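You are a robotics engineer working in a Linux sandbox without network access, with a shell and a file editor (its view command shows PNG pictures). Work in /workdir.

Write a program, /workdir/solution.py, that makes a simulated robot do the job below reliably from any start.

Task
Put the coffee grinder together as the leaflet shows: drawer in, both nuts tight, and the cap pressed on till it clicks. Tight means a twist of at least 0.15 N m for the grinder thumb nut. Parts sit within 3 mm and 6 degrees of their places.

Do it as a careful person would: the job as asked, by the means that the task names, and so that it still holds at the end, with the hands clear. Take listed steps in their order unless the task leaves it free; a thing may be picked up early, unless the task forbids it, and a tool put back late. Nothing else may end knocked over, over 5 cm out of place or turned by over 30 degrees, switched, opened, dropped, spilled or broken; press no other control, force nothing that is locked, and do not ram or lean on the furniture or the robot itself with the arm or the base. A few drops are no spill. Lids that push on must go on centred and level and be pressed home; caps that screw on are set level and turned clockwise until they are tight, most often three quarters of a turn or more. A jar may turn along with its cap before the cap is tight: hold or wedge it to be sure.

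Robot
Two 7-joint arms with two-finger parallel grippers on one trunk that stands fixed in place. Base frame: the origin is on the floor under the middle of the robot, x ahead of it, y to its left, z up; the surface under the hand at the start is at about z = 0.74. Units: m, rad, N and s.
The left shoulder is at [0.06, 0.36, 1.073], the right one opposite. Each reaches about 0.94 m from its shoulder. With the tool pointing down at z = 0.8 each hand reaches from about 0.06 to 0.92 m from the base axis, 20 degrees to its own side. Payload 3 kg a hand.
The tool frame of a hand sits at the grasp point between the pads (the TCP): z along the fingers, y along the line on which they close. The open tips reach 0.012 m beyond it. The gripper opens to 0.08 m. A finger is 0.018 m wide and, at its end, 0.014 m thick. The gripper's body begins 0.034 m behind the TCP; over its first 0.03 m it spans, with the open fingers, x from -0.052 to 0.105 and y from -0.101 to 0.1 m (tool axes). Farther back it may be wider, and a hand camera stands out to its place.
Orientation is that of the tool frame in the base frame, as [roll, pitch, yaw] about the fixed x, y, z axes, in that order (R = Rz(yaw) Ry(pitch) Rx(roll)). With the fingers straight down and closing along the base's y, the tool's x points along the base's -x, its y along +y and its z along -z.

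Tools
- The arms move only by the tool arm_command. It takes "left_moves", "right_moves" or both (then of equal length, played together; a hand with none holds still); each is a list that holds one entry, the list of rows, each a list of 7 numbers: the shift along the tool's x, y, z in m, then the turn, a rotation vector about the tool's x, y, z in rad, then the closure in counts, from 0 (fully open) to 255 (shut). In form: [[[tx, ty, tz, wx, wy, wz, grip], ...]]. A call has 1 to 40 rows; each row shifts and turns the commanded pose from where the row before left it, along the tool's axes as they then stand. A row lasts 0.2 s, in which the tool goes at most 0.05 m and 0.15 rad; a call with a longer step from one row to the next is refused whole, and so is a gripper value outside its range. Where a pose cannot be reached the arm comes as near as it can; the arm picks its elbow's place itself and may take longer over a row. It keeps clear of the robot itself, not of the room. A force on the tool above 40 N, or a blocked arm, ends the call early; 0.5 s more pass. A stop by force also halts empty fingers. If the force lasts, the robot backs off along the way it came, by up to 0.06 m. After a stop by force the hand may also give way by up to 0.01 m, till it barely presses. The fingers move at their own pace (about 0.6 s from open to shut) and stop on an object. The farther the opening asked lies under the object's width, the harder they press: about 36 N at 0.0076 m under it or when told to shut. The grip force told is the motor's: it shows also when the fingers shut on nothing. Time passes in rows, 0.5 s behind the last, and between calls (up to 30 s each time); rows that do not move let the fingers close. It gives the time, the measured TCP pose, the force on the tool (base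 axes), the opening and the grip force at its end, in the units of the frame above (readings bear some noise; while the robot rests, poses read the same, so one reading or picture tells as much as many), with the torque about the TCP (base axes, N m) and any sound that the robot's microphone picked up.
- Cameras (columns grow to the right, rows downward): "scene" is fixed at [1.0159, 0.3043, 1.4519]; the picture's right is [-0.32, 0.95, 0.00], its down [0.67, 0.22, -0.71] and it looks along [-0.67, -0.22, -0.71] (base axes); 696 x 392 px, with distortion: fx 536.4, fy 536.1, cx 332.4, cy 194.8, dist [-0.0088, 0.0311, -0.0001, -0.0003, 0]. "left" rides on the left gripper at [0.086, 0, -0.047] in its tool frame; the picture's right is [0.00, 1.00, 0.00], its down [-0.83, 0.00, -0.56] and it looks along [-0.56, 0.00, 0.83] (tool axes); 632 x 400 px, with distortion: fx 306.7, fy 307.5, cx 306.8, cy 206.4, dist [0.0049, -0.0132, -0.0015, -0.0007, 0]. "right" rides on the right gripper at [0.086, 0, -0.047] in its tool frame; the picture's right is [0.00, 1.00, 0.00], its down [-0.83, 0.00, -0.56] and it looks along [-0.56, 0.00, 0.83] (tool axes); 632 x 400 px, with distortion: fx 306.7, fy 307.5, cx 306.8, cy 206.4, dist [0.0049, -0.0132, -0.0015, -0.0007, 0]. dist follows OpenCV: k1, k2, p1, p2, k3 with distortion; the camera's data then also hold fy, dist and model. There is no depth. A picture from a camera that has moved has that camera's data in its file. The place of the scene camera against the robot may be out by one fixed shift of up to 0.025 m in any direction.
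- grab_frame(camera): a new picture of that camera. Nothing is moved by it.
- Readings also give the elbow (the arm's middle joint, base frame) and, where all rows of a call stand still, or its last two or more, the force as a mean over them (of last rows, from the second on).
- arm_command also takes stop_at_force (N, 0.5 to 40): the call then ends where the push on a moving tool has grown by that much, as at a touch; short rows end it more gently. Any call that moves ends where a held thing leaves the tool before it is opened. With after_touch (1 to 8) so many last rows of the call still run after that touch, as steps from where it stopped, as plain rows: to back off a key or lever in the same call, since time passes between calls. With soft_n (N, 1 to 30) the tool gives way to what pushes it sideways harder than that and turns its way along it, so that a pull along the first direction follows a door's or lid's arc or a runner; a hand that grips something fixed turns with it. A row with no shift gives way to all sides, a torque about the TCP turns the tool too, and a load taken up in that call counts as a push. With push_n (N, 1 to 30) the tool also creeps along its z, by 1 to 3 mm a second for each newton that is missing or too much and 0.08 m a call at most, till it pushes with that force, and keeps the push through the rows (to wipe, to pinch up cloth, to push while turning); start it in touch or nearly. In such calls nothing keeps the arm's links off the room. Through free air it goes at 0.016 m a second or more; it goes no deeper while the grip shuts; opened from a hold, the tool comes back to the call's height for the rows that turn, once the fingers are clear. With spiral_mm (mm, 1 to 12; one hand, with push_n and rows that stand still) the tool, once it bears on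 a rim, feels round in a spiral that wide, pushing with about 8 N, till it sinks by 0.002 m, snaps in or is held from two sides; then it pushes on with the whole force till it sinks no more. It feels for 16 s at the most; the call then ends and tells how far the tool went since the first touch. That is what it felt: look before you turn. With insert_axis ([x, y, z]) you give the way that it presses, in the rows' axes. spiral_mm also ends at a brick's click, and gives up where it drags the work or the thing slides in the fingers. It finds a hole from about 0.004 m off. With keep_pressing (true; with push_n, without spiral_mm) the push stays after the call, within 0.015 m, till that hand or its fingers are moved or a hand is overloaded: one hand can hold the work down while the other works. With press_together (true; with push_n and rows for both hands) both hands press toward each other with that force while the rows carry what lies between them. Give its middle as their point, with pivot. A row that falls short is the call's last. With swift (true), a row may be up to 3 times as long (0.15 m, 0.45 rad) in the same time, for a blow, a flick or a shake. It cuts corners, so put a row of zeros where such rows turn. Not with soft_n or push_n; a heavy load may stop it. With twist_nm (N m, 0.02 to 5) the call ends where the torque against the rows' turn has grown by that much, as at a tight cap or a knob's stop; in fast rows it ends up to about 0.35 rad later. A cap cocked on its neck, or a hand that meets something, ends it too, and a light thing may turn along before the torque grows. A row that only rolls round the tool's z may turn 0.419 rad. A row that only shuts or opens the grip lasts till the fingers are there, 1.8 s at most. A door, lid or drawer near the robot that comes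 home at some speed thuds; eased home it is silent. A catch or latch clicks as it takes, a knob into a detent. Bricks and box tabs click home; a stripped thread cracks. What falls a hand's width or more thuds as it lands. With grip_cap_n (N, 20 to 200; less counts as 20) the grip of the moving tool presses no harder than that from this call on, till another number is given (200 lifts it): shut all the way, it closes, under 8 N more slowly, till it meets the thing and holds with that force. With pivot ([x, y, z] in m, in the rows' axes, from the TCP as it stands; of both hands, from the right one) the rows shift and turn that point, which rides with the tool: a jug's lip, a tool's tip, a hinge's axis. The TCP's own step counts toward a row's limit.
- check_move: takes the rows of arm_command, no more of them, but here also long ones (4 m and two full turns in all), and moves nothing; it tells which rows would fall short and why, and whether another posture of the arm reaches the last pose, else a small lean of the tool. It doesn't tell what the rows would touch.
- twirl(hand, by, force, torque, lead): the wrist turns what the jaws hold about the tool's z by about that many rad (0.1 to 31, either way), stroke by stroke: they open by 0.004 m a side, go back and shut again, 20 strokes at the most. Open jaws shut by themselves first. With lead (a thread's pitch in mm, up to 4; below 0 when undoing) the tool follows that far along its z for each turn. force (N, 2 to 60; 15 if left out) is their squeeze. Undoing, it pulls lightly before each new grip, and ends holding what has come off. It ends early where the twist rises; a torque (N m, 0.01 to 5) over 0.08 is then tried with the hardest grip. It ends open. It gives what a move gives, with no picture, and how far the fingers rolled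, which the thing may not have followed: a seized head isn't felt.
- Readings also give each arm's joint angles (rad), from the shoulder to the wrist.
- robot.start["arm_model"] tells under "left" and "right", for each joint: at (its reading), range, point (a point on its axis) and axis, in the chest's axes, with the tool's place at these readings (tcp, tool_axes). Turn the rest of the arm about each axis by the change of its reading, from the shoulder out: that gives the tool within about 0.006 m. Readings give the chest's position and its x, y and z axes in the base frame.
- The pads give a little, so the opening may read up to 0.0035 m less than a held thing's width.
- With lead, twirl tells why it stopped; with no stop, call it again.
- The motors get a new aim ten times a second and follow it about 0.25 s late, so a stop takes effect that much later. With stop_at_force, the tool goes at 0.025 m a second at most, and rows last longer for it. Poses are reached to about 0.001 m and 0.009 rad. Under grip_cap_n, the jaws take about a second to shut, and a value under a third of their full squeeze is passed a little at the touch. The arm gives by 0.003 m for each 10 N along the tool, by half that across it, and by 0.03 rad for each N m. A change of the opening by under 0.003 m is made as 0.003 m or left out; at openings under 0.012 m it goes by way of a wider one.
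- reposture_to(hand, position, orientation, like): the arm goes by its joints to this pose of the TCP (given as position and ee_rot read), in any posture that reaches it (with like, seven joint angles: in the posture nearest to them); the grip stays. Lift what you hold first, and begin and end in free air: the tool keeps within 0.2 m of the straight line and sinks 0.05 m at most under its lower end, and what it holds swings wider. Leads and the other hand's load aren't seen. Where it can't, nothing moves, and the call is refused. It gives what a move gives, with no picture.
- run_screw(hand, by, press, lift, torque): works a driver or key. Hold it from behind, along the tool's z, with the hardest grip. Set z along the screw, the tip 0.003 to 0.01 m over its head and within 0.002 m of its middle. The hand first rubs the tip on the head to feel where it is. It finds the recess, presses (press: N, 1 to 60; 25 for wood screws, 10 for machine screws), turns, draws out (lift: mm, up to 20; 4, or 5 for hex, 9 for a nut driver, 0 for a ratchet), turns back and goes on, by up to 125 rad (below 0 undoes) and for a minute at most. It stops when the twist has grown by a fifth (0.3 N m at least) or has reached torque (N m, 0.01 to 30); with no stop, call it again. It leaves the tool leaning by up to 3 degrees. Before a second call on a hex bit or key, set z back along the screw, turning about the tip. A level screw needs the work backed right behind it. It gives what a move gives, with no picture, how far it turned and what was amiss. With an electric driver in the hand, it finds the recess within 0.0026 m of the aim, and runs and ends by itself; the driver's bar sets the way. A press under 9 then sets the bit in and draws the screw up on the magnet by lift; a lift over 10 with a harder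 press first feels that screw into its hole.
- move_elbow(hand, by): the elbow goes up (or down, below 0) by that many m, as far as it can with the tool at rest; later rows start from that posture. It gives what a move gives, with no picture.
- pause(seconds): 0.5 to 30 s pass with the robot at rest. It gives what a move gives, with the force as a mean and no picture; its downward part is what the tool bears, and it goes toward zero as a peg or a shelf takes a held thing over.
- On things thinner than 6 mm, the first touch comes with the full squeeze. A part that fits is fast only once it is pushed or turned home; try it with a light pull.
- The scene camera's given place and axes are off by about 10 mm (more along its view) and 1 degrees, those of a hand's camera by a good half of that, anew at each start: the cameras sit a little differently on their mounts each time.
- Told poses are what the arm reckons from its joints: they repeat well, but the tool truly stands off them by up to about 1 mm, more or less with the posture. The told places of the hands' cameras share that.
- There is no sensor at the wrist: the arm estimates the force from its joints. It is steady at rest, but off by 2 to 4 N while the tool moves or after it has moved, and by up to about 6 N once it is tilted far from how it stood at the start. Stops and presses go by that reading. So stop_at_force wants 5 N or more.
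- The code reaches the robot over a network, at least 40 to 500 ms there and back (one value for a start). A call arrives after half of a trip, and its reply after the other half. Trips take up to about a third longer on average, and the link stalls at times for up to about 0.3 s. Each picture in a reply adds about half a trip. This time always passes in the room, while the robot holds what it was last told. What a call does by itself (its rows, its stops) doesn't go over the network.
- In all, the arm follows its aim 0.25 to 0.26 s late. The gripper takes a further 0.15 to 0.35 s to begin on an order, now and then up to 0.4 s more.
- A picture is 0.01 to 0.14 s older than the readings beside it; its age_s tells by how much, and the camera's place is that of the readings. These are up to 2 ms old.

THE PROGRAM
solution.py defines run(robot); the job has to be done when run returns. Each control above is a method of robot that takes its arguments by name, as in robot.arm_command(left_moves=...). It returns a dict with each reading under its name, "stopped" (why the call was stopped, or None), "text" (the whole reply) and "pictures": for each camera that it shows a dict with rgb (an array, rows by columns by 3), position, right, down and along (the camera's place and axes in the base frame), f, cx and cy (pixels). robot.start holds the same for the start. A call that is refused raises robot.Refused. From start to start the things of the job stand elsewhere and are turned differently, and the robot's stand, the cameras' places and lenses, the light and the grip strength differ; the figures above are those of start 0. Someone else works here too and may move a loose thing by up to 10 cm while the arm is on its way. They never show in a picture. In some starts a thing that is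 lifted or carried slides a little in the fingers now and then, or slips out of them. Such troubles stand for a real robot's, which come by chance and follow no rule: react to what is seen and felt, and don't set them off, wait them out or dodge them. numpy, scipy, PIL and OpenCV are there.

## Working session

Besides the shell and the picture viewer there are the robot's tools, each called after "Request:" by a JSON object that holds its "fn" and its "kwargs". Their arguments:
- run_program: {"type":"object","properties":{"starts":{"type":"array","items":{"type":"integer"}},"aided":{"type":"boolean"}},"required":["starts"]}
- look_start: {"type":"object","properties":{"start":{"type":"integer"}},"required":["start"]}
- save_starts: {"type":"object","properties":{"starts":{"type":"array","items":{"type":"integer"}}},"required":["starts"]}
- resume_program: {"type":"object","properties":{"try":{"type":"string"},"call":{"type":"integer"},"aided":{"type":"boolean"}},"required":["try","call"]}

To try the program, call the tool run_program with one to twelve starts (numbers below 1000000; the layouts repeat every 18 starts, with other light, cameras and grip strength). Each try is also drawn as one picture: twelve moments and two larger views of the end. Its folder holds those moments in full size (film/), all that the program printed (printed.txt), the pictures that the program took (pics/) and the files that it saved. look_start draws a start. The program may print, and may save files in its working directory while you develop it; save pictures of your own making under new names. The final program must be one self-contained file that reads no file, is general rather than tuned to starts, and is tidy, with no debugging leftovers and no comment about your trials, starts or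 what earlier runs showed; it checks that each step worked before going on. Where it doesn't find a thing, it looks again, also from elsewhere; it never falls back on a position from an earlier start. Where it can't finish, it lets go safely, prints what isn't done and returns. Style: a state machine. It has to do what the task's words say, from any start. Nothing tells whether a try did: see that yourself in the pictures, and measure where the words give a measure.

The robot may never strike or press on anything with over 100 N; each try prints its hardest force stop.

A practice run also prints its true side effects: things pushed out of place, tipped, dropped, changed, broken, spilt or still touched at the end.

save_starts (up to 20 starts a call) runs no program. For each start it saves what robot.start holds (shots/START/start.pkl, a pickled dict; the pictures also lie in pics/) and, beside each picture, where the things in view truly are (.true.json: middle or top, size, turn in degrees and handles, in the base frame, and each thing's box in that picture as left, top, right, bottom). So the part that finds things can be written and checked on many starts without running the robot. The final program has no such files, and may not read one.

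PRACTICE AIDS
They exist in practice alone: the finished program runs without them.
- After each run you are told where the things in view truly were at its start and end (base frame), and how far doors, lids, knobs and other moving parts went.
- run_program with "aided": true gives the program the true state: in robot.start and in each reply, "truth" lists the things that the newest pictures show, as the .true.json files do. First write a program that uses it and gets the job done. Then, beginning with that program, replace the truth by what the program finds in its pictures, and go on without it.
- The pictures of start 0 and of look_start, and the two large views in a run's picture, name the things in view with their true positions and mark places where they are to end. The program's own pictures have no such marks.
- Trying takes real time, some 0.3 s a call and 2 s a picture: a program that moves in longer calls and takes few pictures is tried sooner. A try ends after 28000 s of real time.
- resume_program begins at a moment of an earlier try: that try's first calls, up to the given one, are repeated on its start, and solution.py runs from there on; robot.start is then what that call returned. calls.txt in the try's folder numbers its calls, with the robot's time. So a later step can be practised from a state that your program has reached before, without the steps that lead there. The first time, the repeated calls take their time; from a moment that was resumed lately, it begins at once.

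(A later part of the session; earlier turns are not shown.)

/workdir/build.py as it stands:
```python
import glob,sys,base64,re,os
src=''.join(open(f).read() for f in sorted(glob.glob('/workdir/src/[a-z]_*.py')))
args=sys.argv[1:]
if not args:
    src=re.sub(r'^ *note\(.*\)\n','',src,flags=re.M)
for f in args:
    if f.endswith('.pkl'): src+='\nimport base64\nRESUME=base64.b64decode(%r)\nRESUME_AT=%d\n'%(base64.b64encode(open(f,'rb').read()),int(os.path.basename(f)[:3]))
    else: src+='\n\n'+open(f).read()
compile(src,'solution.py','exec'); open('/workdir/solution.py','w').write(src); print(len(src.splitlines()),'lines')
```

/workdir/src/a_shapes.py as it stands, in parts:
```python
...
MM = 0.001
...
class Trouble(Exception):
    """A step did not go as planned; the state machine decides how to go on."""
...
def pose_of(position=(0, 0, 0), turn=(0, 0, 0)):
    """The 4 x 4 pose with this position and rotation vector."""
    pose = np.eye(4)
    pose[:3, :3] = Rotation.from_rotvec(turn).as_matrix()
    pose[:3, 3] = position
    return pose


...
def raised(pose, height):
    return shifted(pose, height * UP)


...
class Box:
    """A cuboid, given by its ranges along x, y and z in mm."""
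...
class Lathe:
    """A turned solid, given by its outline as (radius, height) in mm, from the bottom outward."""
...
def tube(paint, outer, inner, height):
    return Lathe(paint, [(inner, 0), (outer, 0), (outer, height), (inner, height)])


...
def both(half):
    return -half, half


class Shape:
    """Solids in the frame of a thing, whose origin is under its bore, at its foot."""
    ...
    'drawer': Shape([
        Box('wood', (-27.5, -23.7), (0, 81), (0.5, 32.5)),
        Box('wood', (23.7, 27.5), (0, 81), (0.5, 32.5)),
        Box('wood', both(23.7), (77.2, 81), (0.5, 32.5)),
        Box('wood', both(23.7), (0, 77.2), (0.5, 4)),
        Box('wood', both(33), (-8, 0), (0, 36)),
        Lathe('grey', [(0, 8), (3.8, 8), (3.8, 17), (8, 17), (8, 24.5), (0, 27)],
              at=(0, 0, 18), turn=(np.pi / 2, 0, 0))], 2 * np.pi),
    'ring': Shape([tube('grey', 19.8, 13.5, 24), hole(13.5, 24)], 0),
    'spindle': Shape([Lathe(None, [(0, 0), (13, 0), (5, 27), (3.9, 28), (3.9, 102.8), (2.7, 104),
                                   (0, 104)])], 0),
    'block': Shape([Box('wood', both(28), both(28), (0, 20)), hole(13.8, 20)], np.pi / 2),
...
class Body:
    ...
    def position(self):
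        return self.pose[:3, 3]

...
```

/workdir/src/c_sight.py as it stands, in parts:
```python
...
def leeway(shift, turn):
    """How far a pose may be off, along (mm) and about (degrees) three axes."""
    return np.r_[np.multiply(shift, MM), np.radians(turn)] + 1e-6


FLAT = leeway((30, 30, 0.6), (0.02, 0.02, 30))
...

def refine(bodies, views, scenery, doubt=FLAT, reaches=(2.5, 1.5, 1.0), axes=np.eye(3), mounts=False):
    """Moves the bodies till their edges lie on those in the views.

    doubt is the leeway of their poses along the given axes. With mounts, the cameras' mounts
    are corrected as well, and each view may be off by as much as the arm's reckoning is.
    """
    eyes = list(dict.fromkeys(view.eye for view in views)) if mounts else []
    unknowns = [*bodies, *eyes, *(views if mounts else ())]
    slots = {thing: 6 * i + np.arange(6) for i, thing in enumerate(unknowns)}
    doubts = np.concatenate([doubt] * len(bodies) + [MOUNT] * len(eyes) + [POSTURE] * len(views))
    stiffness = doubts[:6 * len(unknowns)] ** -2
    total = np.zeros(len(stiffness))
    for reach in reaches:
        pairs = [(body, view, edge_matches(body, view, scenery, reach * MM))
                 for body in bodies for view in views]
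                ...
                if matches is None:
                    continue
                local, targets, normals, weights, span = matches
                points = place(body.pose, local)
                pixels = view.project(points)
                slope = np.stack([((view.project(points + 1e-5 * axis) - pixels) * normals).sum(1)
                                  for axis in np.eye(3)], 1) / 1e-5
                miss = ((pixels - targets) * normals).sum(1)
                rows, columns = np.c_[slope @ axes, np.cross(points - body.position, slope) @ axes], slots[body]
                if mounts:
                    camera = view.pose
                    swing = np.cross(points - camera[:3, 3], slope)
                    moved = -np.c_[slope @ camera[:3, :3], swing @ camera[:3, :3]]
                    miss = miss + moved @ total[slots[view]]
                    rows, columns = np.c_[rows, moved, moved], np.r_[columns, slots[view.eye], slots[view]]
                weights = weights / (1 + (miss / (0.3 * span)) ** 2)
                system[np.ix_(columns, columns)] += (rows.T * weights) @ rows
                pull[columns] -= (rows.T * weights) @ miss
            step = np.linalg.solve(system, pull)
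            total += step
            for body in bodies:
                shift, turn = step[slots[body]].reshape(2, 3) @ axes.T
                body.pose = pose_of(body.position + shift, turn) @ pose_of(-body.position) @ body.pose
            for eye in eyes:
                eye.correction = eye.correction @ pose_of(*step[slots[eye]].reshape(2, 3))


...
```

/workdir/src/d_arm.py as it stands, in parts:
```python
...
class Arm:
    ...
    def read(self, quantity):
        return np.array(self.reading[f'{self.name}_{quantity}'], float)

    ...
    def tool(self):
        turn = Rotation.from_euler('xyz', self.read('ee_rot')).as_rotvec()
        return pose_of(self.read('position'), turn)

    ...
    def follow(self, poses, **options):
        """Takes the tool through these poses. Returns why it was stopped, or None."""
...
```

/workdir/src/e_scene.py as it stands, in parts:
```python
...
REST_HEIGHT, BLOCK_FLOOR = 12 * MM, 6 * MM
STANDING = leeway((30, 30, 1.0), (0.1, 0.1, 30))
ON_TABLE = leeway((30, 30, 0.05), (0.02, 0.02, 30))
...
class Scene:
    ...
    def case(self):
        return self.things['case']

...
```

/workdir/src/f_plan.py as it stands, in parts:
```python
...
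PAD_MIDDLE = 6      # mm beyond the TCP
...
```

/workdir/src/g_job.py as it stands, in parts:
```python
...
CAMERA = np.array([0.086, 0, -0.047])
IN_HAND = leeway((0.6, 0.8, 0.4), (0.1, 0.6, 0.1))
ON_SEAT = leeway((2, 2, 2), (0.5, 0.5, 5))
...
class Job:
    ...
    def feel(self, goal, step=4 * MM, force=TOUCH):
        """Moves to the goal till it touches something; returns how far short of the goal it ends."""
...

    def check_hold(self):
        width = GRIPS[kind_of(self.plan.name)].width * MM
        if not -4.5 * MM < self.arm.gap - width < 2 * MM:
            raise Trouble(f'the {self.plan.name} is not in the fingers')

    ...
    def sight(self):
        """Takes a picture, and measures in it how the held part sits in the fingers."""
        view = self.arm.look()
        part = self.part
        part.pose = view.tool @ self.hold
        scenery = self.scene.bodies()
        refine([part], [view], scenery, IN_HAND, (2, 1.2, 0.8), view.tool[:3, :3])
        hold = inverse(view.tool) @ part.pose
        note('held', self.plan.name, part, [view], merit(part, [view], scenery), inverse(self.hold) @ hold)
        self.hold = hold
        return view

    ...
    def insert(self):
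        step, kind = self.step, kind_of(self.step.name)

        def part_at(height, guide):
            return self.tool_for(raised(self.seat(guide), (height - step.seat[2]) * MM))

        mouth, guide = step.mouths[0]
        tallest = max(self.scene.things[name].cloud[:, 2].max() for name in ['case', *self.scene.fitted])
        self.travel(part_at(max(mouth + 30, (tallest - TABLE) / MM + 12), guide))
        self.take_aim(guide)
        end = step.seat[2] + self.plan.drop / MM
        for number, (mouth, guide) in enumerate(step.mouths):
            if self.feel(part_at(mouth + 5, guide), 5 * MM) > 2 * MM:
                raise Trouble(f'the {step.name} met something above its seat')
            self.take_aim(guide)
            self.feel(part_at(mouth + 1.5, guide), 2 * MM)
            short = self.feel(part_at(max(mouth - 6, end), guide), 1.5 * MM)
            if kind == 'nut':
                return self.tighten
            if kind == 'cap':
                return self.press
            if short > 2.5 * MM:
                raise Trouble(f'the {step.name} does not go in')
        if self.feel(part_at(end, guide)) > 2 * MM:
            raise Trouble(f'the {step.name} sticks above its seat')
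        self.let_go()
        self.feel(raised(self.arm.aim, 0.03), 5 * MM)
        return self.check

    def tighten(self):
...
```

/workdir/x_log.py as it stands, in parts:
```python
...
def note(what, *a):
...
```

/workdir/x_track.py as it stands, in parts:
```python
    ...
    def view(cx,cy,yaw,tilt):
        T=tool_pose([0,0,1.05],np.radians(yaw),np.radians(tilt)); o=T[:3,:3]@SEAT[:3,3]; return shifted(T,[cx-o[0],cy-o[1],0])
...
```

View /workdir/v/a.png

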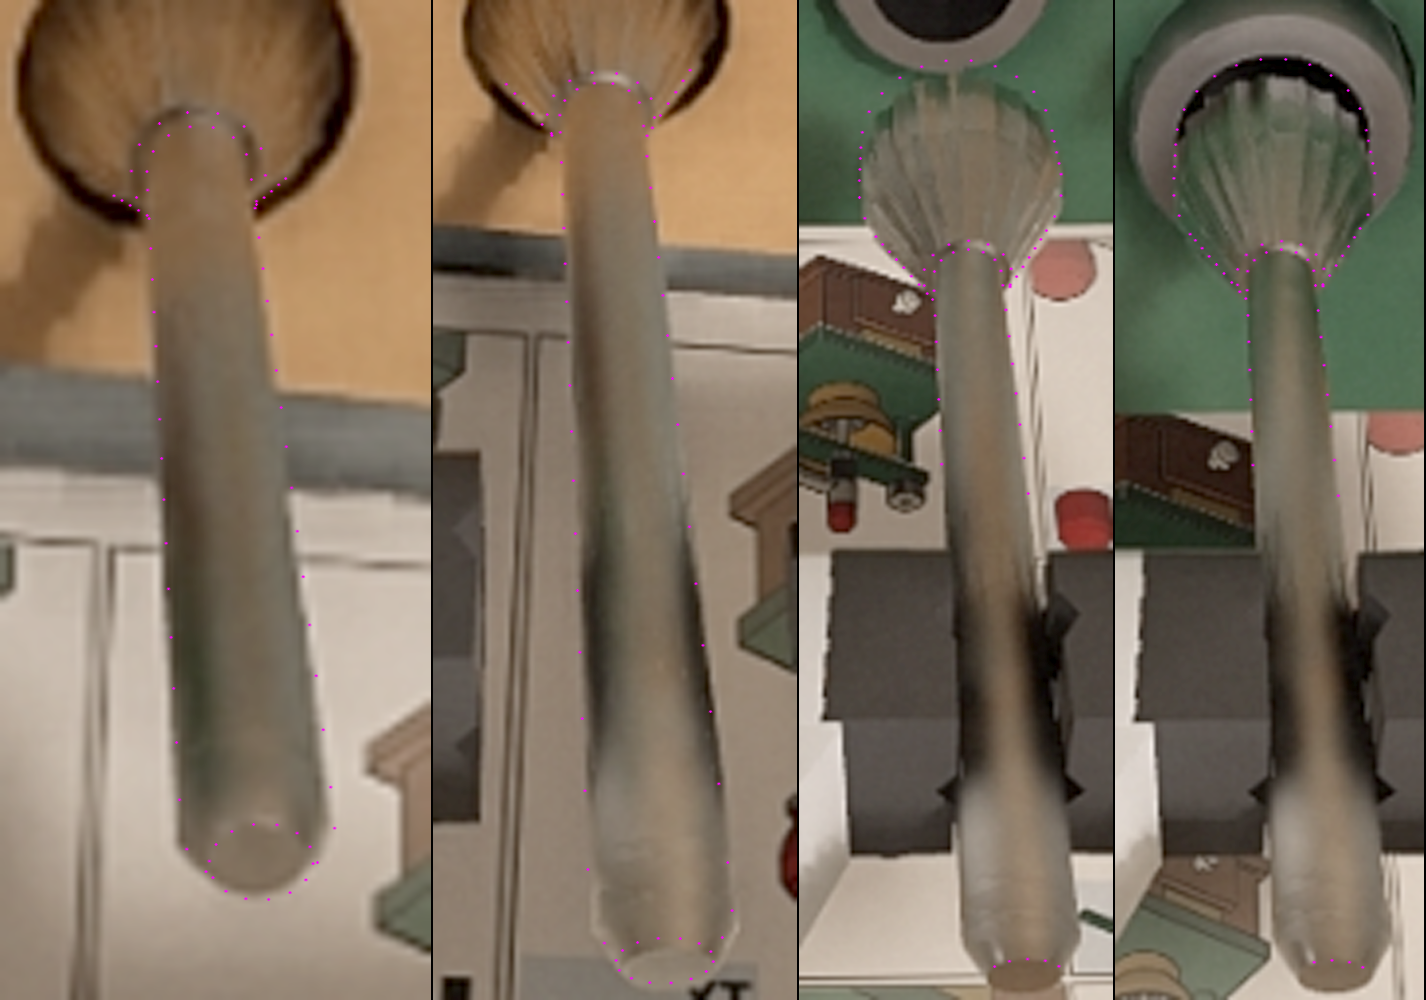

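```bash
cd /workdir; python3 - <<'EOF'
p='src/a_shapes.py'; s=open(p).read()
s=s.replace("""    'spindle': Shape([Lathe(None, [(0, 0), (13, 0), (5, 27), (3.9, 28), (3.9, 102.8), (2.7, 104),
                                   (0, 104)])], 0),""","""    'spindle': Shape([Lathe(None, [(0, 0), (12.6, 0), (12.9, 6), (11.8, 11), (5.1, 29.3), (3.9, 29.3),
                                   (3.9, 101.4), (2.6, 104), (0, 104)])], 0),""")
s=s.replace("tube('grey', 19.8, 13.5, 24)","tube('grey', 19.5, 13.5, 24)")
s=s.replace("""        Box('wood', (-27.5, -23.7), (0, 81), (0.5, 32.5)),
        Box('wood', (23.7, 27.5), (0, 81), (0.5, 32.5)),
        Box('wood', both(23.7), (77.2, 81), (0.5, 32.5)),
        Box('wood', both(23.7), (0, 77.2), (0.5, 4)),
        Box('wood', both(33), (-8, 0), (0, 36)),""","""        Box('wood', (-27.5, -23.7), (0, 81.5), (0.5, 33)),
        Box('wood', (23.7, 27.5), (0, 81.5), (0.5, 33)),
        Box('wood', both(23.7), (77.7, 81.5), (0.5, 33)),
        Box('wood', both(23.7), (0, 77.7), (0.5, 4)),
        Box('wood', both(33), (-7.6, 0), (0, 35.6)),""")
open(p,'w').write(s)
p='src/c_sight.py'; s=open(p).read()
s=s.replace("def refine(bodies, views, scenery, doubt=FLAT, reaches=(2.5, 1.5, 1.0), axes=np.eye(3), mounts=False):","def refine(bodies, views, scenery, doubt=FLAT, reaches=(2.5, 1.5, 1.0), frame=None, mounts=False):")
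s=s.replace("""    doubt is the leeway of their poses along the given axes. With mounts, the cameras' mounts
    are corrected as well, and each view may be off by as much as the arm's reckoning is.
    \"\"\"
""","""    doubt is the leeway of their poses, in the given frame or else in a level one at each body's
    origin. With mounts, the cameras' mounts are corrected as well, and each view may be off by
    as much as the arm's reckoning is.
    \"\"\"
    axes = np.eye(3) if frame is None else frame[:3, :3]
    pivots = {body: (body.pose if frame is None else frame)[:3, 3].copy() for body in bodies}
""")
s=s.replace("rows, columns = np.c_[slope @ axes, np.cross(points - body.position, slope) @ axes], slots[body]","rows = np.c_[slope @ axes, np.cross(points - pivots[body], slope) @ axes]\n                columns = slots[body]")
s=s.replace("body.pose = pose_of(body.position + shift, turn) @ pose_of(-body.position) @ body.pose","body.pose = pose_of(pivots[body] + shift, turn) @ pose_of(-pivots[body]) @ body.pose\n                pivots[body] += shift")
open(p,'w').write(s)
p='src/e_scene.py'; s=open(p).read()
s=s.replace("STANDING = leeway((30, 30, 1.0), (0.1, 0.1, 30))","STANDING = leeway((30, 30, 0.15), (0.05, 0.05, 30))")
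open(p,'w').write(s)
p='src/g_job.py'; s=open(p).read()
s=s.replace("IN_HAND = leeway((0.6, 0.8, 0.4), (0.1, 0.6, 0.1))","IN_HAND = leeway((0.6, 0.4, 0.15), (0.1, 0.5, 0.1))")
s=s.replace("refine([part], [view], scenery, IN_HAND, (2, 1.2, 0.8), view.tool[:3, :3])","refine([part], [view], scenery, IN_HAND, (1.5, 1, 0.7), view.tool @ pose_of((0, 0, PAD_MIDDLE * MM)))")
s=s.replace("""            short = self.feel(part_at(max(mouth - 6, end), guide), 1.5 * MM)
            if kind == 'nut':
                return self.tighten
            if kind == 'cap':
                return self.press
            if short > 2.5 * MM:
                raise Trouble(f'the {step.name} does not go in')
        if self.feel(part_at(end, guide)) > 2 * MM:
            raise Trouble(f'the {step.name} sticks above its seat')
""","""            self.feel(part_at(max(mouth - 6, end), guide), 1.5 * MM)
            if kind == 'nut':
                return self.tighten
            if kind == 'cap':
                return self.press
            if self.height() > mouth - 3:
                self.grope()
            if self.height() > mouth - 3:
                raise Trouble(f'the {step.name} does not go in')
        self.feel(raised(self.arm.aim, (end - self.height()) * MM))
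        if self.height() > end + 2:
            raise Trouble(f'the {step.name} sticks above its seat')
""")
s=s.replace("""        for number, (mouth, guide) in enumerate(step.mouths):
            if self.feel(""","""        for mouth, guide in step.mouths:
            if self.height() < mouth - 3:
                continue
            if self.feel(""")
s=s.replace("""    def check_hold(self):""","""    def height(self):
        \"\"\"How high the held part's foot is above the case's (mm).\"\"\"
        return ((self.arm.tool @ self.hold)[2, 3] - self.scene.case.position[2]) / MM

    def grope(self):
        \"\"\"Feels for the hole in a spiral, and pushes the held part down into it.\"\"\"
        arm = self.arm
        down = [float(value) for value in -arm.aim[2, :3]]
        arm.follow([arm.aim] * 2, push_n=7, spiral_mm=3, insert_axis=down)
        arm.aim = arm.tool
        note('grope', self.height())

    def check_hold(self):""")
open(p,'w').write(s)
EOF
python3 build.py x_log.py runs/011_start0/snaps/088_insert.pkl
```

```text
1812 lines
```

Request:
{"fn": "resume_program", "kwargs": {"try": "011_start0", "call": 88}}

```text
start 0: the program ran to its end; ended at 694 s after 138 calls; force stops 0; side effects: none; picture: runs/012_start0/film.png
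truly, at the start (base frame, m): grinder case middle [0.513, -0.052, 0.805], turned -90.0 degrees; grounds drawer middle [0.476, 0.104, 0.758], turned -127.0 degrees; grinding ring middle [0.33, -0.009, 0.752], turned -113.0 degrees; grinder spindle middle [0.632, -0.095, 0.798], turned 180.0 degrees; brass hopper middle [0.654, 0.035, 0.758], turned -9.0 degrees; green bridge middle [0.32, -0.092, 0.756], turned -161.0 degrees; black spacer middle [0.4, 0.01, 0.75], turned 27.0 degrees; grinder crank middle [0.643, 0.161, 0.759], turned 29.0 degrees; grinder thumb nut middle [0.439, 0.199, 0.747], turned 69.0 degrees; grinder thumb nut middle [0.38, 0.111, 0.747], turned -43.0 degrees; red dome cap middle [0.349, 0.049, 0.748], turned 176.0 degrees; grinder leaflet middle [0.533, -0.242, 0.873], turned -179.0 degrees; box leaflet middle [0.58, -0.456, 0.873], turned 0.0 degrees; spindle block middle [0.632, -0.095, 0.75], turned 180.0 degrees; bridge rest middle [0.32, -0.092, 0.746], turned -161.0 degrees; enamel clock face middle [0.845, -0.275, 0.754], turned 180.0 degrees
truly, at the end (base frame, m): grinder case middle [0.503, -0.042, 0.805], turned 178.0 degrees; grounds drawer middle [0.504, -0.012, 0.768], turned 178.0 degrees; grinding ring middle [0.503, -0.04, 0.812], turned -51.0 degrees; grinder spindle middle [0.501, -0.04, 0.852], turned 170.0 degrees; brass hopper middle [0.502, -0.039, 0.83], turned -56.0 degrees; green bridge middle [0.502, -0.04, 0.856], turned -2.0 degrees; black spacer middle [0.501, -0.04, 0.87], turned 80.0 degrees; grinder crank middle [0.462, -0.038, 0.896], turned 176.0 degrees; grinder thumb nut middle [0.553, -0.042, 0.867], turned 177.0 degrees; grinder thumb nut middle [0.453, -0.039, 0.867], turned 14.0 degrees;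 red dome cap middle [0.506, -0.038, 0.908], turned 161.0 degrees
, 0.0, 1.0]]
fingers rolled: 12.008
strokes: 6
t: 551.6
left_position: [0.4528, -0.0391, 0.8777]
left_ee_rot: [3.122, -0.01, -1.087]
left_wrist_force: [-1.1, 0.9, -1.5]
left_mean force: [-1.19, 0.91, -1.61]
left_moment: [-0.07, -0.07, -0.03]
left_finger_gap: 0.0359
left_grip_force: 0.1
left_joint angles: [-0.166, 0.564, 0.965, 2.152, -0.658, 0.756, -3.002]
left_elbow: [0.2768, 0.328, 1.315]
right_position: [0.3506, -0.6199, 1.2026]
right_ee_rot: [-3.136, -0.002, 2.544]
right_wrist_force: [-0.9, 1.2, -1.0]
right_mean force: [-0.88, 1.15, -1.08]
right_moment: [-0.05, 0.04, -0.05]
right_finger_gap: 0.08
right_grip_force: 0.0
right_joint angles: [-0.761, -0.534, 0.026, 2.258, 0.009, 1.419, -0.141]
right_elbow: [-0.0042, -0.2959, 1.3871]
chest position: [-0.0, -0.0, 1.0728]
chest axes: [[1.0, 0.0, 0.0], [0.0, 1.0, 0.0], [0.0, 0.0, 1.0]]
fingers rolled: 12.008
strokes: 5
t: 601.2
left_position: [0.4526, -0.0379, 0.8751]
left_ee_rot: [3.112, 0.0, -0.536]
left_wrist_force: [-1.2, 1.9, -1.3]
left_mean force: [-1.01, 1.86, -1.35]
left_moment: [-0.07, -0.01, 0.05]
left_finger_gap: 0.0359
left_grip_force: 0.0
left_joint angles: [-0.089, 0.508, 0.874, 2.169, -0.564, 0.705, -2.513]
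left_elbow: [0.2651, 0.315, 1.323]
right_position: [0.3507, -0.6199, 1.2026]
right_ee_rot: [-3.136, -0.002, 2.544]
right_wrist_force: [0.7, 0.4, -1.5]
right_mean force: [0.84, 0.35, -1.43]
right_moment: [-0.15, 0.12, -0.2]
right_finger_gap: 0.08
right_grip_force: 0.0
right_joint angles: [-0.761, -0.534, 0.026, 2.258, 0.007, 1.419, -0.141]
right_elbow: [-0.0042, -0.2959, 1.3871]
chest position: [-0.0, -0.0, 1.0728]
chest axes: [[1.0, 0.0, 0.0], [0.0, 1.0, 0.0], [0.0, 0.0, 1.0]]
fingers rolled: 12.008
strokes: 5
t: 683.4
left_position: [0.5051, -0.0385, 0.9169]
left_ee_rot: [-3.142, 0.007, 1.676]
left_wrist_force: [0.4, 2.3, 19.0]
left_moment: [-0.11, 0.11, 0.09]
left_finger_gap: 0.0164
left_grip_force: 35.9
left_joint angles: [0.138, 0.414, 0.618, 2.026, -0.326, 0.792, -0.518]
left_elbow: [0.2399, 0.2867, 1.335]
right_position: [0.3503, -0.6198, 1.2026]
right_ee_rot: [-3.136, -0.002, 2.544]
right_wrist_force: [0.5, -0.3, 0.2]
right_moment: [0.02, 0.22, 0.01]
right_finger_gap: 0.08
right_grip_force: 0.0
right_joint angles: [-0.759, -0.534, 0.024, 2.258, 0.007, 1.419, -0.141]
right_elbow: [-0.0042, -0.297, 1.3871]
left joints allow a turn about the tool's z of: [3.491, -2.793]
chest position: [-0.0003, 0.0001, 1.0728]
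chest axes: [[1.0, 0.0, 0.0003], [0.0, 1.0, -0.0001], [-0.0003, 0.0001, 1.0]]
```

```bash
cd /workdir; grep -v 'search' runs/012_start0/log.txt | cut -c1-330
```

```text
88 == insert spindle t 196.2 real 219
90   held spindle 0.67 [ 1.7  0.1  0.1 -0.  -0.6 -0. ]
90   track case 0.77 [ 505.9  -41.2  740.    -0.     0.  -179.9]
90   track ring 0.93 [ 505.1  -41.5  799.5    0.     0.1 -179.9]
91   feel short 0.7  [-0.3  0.9 -1.7] gap 7.9 z 175.2
92   held spindle 0.75 [ 0.   0.1  0.   0.  -0.  -0. ]
92   track case 0.76 [ 505.9  -41.1  739.9   -0.     0.  -179.9]
92   track ring 0.78 [ 505.2  -41.6  799.3   -0.    -0.  -179.8]
93   feel short -0.1  [-1.7  1.6 -2. ] gap 7.9 z 170.9
94   feel short -0.0  [-2.7  1.4 -1.1] gap 7.9 z 163.4
95   feel short 1.0  [-0.9  2.2  1.5] gap 7.9 z 146.5
97   feel short -0.4  [-1.4  3.  -1.4] gap 19.9 z 175.6
97 == check spindle t 211.0 real 276
98   track case 0.78 [ 506.   -41.1  739.9   -0.     0.  -179.8]
98   track spindle 0.90 [ 505.8  -39.6  800.5   -0.2    0.3 -179.8]
98   CHECK spindle True [ 0.2 -1.5  0.6 -0.2 -0.1  0. ]
98 == choose spindle t 211.0 real 278
98 == pick hopper t 211.0 real 279
98   plan left tilt 36 drop 4 cost 3.8 
100   near hopper 0.91 [654.4  36.3 740.1  -0.    0.    2.2]
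102   feel short -0.1  [-1.6  0.3  0.9] gap 80.0 z 40.6
103   track hopper 0.86 [654.5  36.2 740.1   0.   -0.   12.2]
103   miss [-0.1 -0.3  0.4]
105 == insert hopper t 224.5 real 319
107   held hopper 0.92 [-0.1  0.4  0.4  0.  -0.4 -0. ]
107   track case 0.81 [ 505.7  -41.2  740.    -0.     0.  -180. ]
107   track ring 0.93 [ 505.4  -40.8  799.4   -0.    -0.1 -180. ]
108   feel short -0.1  [-1.1  3.  -1.2] gap 72.8 z 129.1
109   held hopper 0.83 [-0.1 -0.   0.1  0.   0.2 -0. ]
109   track case 0.77 [ 505.6  -41.5  740.     0.     0.  -179.9]
109   track ring 0.45 [ 505.8  -41.   799.4   -0.    -0.  -179.9]
110   feel short 0.1  [-0.4  2.6 -1.6] gap 72.8 z 125.7
111   feel short 0.2  [-0.7  3.1 -2.2] gap 72.8 z 118.4
112   feel short -0.9  [-2.7  3.1 -2.5] gap 72.8 z 115.3
114   feel short -0.7  [-2.8  3.2 -1.1] gap 80.0 z 146.2
114 == check hopper t 240.0 real 379
115   track case 0.74 [ 505.7  -41.5  740.1    0.     0.  -179.9]
115   track hopper 0.90 [ 505.5  -40.8  812.5    0.7   -0.2 -179.8]
115   CHECK hopper True [ 0.2 -0.7  0.4  0.1  0.4  0.1]
115 == choose hopper t 240.0 real 380
115 == pick bridge t 240.0 real 381
115   plan left tilt 19 drop 8 cost 3.3 
117   near bridge 0.92 [320.6 -91.2 752.4   0.   -0.   19.6]
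119   feel short -0.1  [-1.3  1.8 -0.9] gap 33.4 z 25.8
120   track bridge 0.90 [320.6 -91.4 752.3   0.   -0.   19.6]
120   miss [ 1.  -0.5 -0.2]
122 == insert bridge t 251.2 real 415
124   held bridge 0.76 [-0.1  0.3 -0.   0.  -0.2  0.1]
124   track case 0.94 [ 506.1  -41.3  740.1    0.     0.  -180. ]
124   track spindle 0.00 [ 505.8  -39.8  800.7   -0.    -0.  -180. ]
125   feel short -0.4  [-1.1  1.4 -3.7] gap 19.6 z 182.1
126   held bridge 0.81 [-0.1 -0.   0.   0.  -0.1  0. ]
126   track case 0.95 [ 506.2  -41.5  740.1   -0.     0.  -179.9]
126   track spindle 0.00 [ 506.   -39.9  800.7   -0.    -0.  -179.9]
127   feel short -0.4  [-0.6  3.  -2.4] gap 19.6 z 178.4
128   feel short 0.4  [-0.4  1.1 -2.9] gap 19.6 z 171.3
129   feel short 0.7  [-2.   2.9 -0.7] gap 19.6 z 150.0
130   held bridge 0.78 [-0.1  0.  -0.1 -0.  -0.3  0. ]
130   track case 0.95 [ 506.2  -41.5  740.1   -0.     0.  -179.9]
131   feel short 0.0  [ 0.   2.5 -0.9] gap 19.6 z 146.3
132   feel short -0.7  [-1.7  3.  -1.7] gap 19.4 z 138.1
133   feel short 0.2  [-1.5  1.8 -0.4] gap 19.4 z 133.8
135   feel short 0.1  [ 0.   2.3 -1.5] gap 27.5 z 163.5
135 == check bridge t 273.4 real 500
136   track case 0.85 [ 506.3  -41.6  740.1   -0.     0.1 -179.9]
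136   track bridge 0.83 [506.2 -41.6 852.    0.4  -0.  179.7]
136   CHECK bridge True [ 0.1 -0.1 -0.2 -0.  -0.2 -0.4]
136 == choose bridge t 273.4 real 502
136 == pick nut 1 t 273.4 real 502
136   plan left tilt 0 drop 0 cost 0.9 
138   near nut 1 0.71 [439.4 200.4 740.    0.   -0.   37.6]
140   feel short -0.5  [ 0.6  2.  -0.4] gap 37.4 z 16.2
141   track nut 1 0.58 [439.3 199.9 740.1   0.   -0.   51.1]
141   miss [-0.9 -0.2  0.1]
143 == insert nut 1 t 285.4 real 533
145   held nut 1 0.78 [ 0.3  0.4  0.  -0.   0.3  0. ]
145   track case 0.75 [ 505.4  -41.1  740.    -0.     0.  -179.9]
146   feel short -0.3  [-0.1  2.1 -1.1] gap 22.6 z 151.9
147   held nut 1 0.74 [ 0.   0.  -0.  -0.   0.3  0. ]
147   track case 0.77 [ 505.6  -41.1  740.     0.     0.  -179.8]
148   feel short 0.2  [-1.5  2.8 -0.1] gap 22.6 z 148.7
149   feel short 0.6  [-0.5  3.9  1.2] gap 22.6 z 141.8
149 == tighten nut 1 t 295.2 real 581
150     text: fingers rolled: 12.008 strokes: 5
151     text: fingers rolled: 12.008 strokes: 5
152     text: fingers rolled: 12.008 strokes: 6
154   feel short 0.7  [-0.9  1.6 -3.1] gap 31.0 z 164.2
154 == check nut 1 t 440.8 real 1315
155   track case 0.71 [ 505.5  -40.4  740.    -0.    -0.  -179.7]
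155   track nut 1 0.71 [ 554.6  -42.   858.3    0.2    0.1 -179.8]
155   CHECK nut 1 True [ 0.9  1.9 -1.7 -0.1  0.1 -0.2]
155 == choose nut 1 t 440.8 real 1317
155 == pick nut 2 t 440.8 real 1317
155   plan left tilt 0 drop 0 cost 1.0 
157   near nut 2 0.79 [380.4 111.2 740.    0.   -0.    0.1]
159   feel short 0.5  [-2.1  3.7 -0.4] gap 37.0 z 16.0
160   track nut 2 0.74 [380.3 111.  740.1   0.    0.  -11.6]
160   miss [-0.4 -0.1  0. ]
162 == insert nut 2 t 450.6 real 1347
164   held nut 2 0.76 [-0.   0.4 -0.  -0.   0.3  0. ]
164   track case 0.71 [ 505.6  -40.3  739.9   -0.     0.  -179.5]
165   feel short -0.5  [-0.2  3.1 -1.7] gap 22.6 z 151.5
166   held nut 2 0.78 [-0.   0.  -0.  -0.   0.2  0. ]
166   track case 0.82 [ 505.6  -40.4  739.9   -0.     0.  -179.6]
167   feel short 0.3  [-2.2  1.7 -1.9] gap 22.6 z 148.5
168   feel short 0.9  [-3.   1.2  0. ] gap 22.6 z 141.9
168 == tighten nut 2 t 460.0 real 1394
169     text: fingers rolled: 12.008 strokes: 6
170     text: fingers rolled: 12.008 strokes: 5
171     text: fingers rolled: 12.008 strokes: 5
173   feel short 0.1  [ 0.2  1.3 -1.6] gap 31.0 z 165.0
173 == check nut 2 t 604.6 real 2096
174   track case 0.76 [503.5 -39.7 739.9  -0.   -0.  178.3]
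174   track nut 2 0.73 [450.7 -37.3 857.3  -0.1   0.1 178. ]
174   CHECK nut 2 True [ 2.9 -0.9 -2.5  0.1  0.1 -0.4]
174 == choose nut 2 t 604.6 real 2098
174 == pick spacer t 604.6 real 2099
174   plan left tilt 30 drop 0 cost 1.8 
176   near spacer 0.79 [400.3  10.7 740.   -0.    0.   10.6]
178   feel short 0.3  [ 0.8  1.1 -1.6] gap 31.0 z 18.2
179   track spacer 0.85 [400.3  10.6 740.    0.    0.   10.7]
179   miss [-0.4  0.   0.2]
181 == insert spacer t 615.0 real 2131
183   held spacer 0.97 [-0.1  0.3  0.1 -0.   0.1  0. ]
183   track case 0.76 [503.2 -39.2 739.9   0.   -0.  178.4]
183   track spindle 0.52 [503.1 -37.7 800.5   0.1  -0.  178.4]
184   feel short -0.1  [-0.2  1.1 -1.1] gap 17.2 z 186.9
185   held spacer 0.95 [-0.1  0.   0.1 -0.  -0.  -0. ]
185   track case 0.77 [503.3 -39.3 739.9   0.   -0.  178.4]
185   track spindle 0.49 [503.  -38.3 800.5  -0.1  -0.  178.4]
186   feel short -0.5  [-1.3  0.  -0.7] gap 17.2 z 183.9
187   feel short 0.2  [-0.6  1.5 -2.2] gap 17.2 z 176.6
188   feel short 0.5  [-0.9  3.1  0. ] gap 17.2 z 138.6
190   feel short -0.1  [-1.   2.8 -3.2] gap 26.2 z 168.7
190 == check spacer t 631.1 real 2188
191   track case 0.81 [503.2 -39.5 740.   -0.   -0.  178.3]
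191   track spacer 0.79 [503.4 -39.2 859.9   0.   -0.  178.3]
191   CHECK spacer True [-0.2 -0.3 -0.  -0.  -0.   0. ]
191 == choose spacer t 631.1 real 2189
191 == pick crank t 631.1 real 2190
191   plan left tilt 0 drop 0 cost 1.3 
193   near crank 0.88 [610.2 144.  740.2   0.   -0.   29.4]
195   feel short 0.3  [-1.9  2.5 -2.8] gap 32.2 z 18.2
196   track crank 0.72 [611.1 143.9 740.5   0.   -0.1  29.3]
196   miss [0.  0.5 0.5]
198 == insert crank t 643.8 real 2213
200   held crank 0.79 [ 0.1 -0.5 -0.  -0.1 -0.2 -0.1]
200   track case 0.76 [502.9 -39.2 739.9  -0.    0.  178.5]
200   track spindle 0.90 [502.7 -38.6 800.5   0.1  -0.  178.5]
201   feel short 0.4  [-0.7  1.7 -2.4] gap 17.8 z 187.4
202   held crank 0.79 [ 0.1  0.   0.   0.  -0.  -0.1]
202   track case 0.78 [502.7 -39.2 740.    0.   -0.  178.4]
202   track spindle 0.35 [502.5 -38.6 800.5   0.    0.  178.4]
203   feel short -0.7  [-1.8  3.5 -2.7] gap 17.8 z 182.7
204   feel short 0.3  [-0.9  1.7 -1.5] gap 17.8 z 175.5
205   feel short 0.5  [ 0.4  1.4 -1.1] gap 17.8 z 158.4
207   feel short 0.2  [-1.2  0.9 -2.9] gap 26.8 z 188.2
207 == check crank t 661.0 real 2262
208   track case 0.72 [502.6 -39.2 739.9   0.    0.  178.2]
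208   track crank 0.39 [501.7 -40.  878.3  -0.8   0.7 177.8]
208   CHECK crank True [ 0.9  0.8 -1.6  0.4  0.5 -0.5]
208 == choose crank t 661.0 real 2263
208 == pick cap t 661.0 real 2264
208   plan left tilt 0 drop 0 cost 1.6 
210   near cap 0.90 [349.4  50.4 740.1   0.   -0.   20.3]
212   feel short 0.7  [-0.4  0.9 -0.3] gap 31.8 z 14.0
213   track cap 0.86 [349.2  50.1 740.1  -0.   -0.   17.6]
213   miss [-0.1 -0.7 -0.1]
215 == insert cap t 671.3 real 2283
217   held cap 0.55 [ 0.3  0.2  0.   0.  -0.   0. ]
217   track case 0.79 [502.8 -39.1 739.9  -0.    0.  178.3]
217   track spindle 0.55 [502.7 -38.2 800.5   0.    0.  178.3]
218   feel short 0.4  [-0.6  3.2  0.5] gap 16.6 z 182.8
219   held cap 0.56 [-0.   0.1  0.   0.  -0.   0. ]
219   track case 0.77 [503.  -38.9 739.9   0.    0.  178.3]
219   track spindle 0.60 [502.8 -37.7 800.4   0.1   0.1 178.3]
220   feel short -0.8  [ 0.2  2.3 -2. ] gap 16.6 z 178.5
221   feel short 7.2 STOP [ 0.5  1.9 -1. ] gap 16.6 z 178.2
221 == press cap t 680.1 real 2319
222   feel short 10.7  [ 0.4  2.3 19. ] gap 16.4 z 176.9
224   feel short 10.2  [-0.6  1.6 -0.5] gap 26.4 z 196.8
224 == check cap t 687.1 real 2375
225   track case 0.78 [502.8 -39.3 739.8   0.    0.  178.3]
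225   track cap 0.36 [504.  -38.2 896.6  -0.    0.  178.3]
225   CHECK cap True [-1.2 -1.2  0.8  0.   0.   0. ]
225 == choose cap t 687.1 real 2377
225 == finish cap t 687.1 real 2377
226 END real 2387
```

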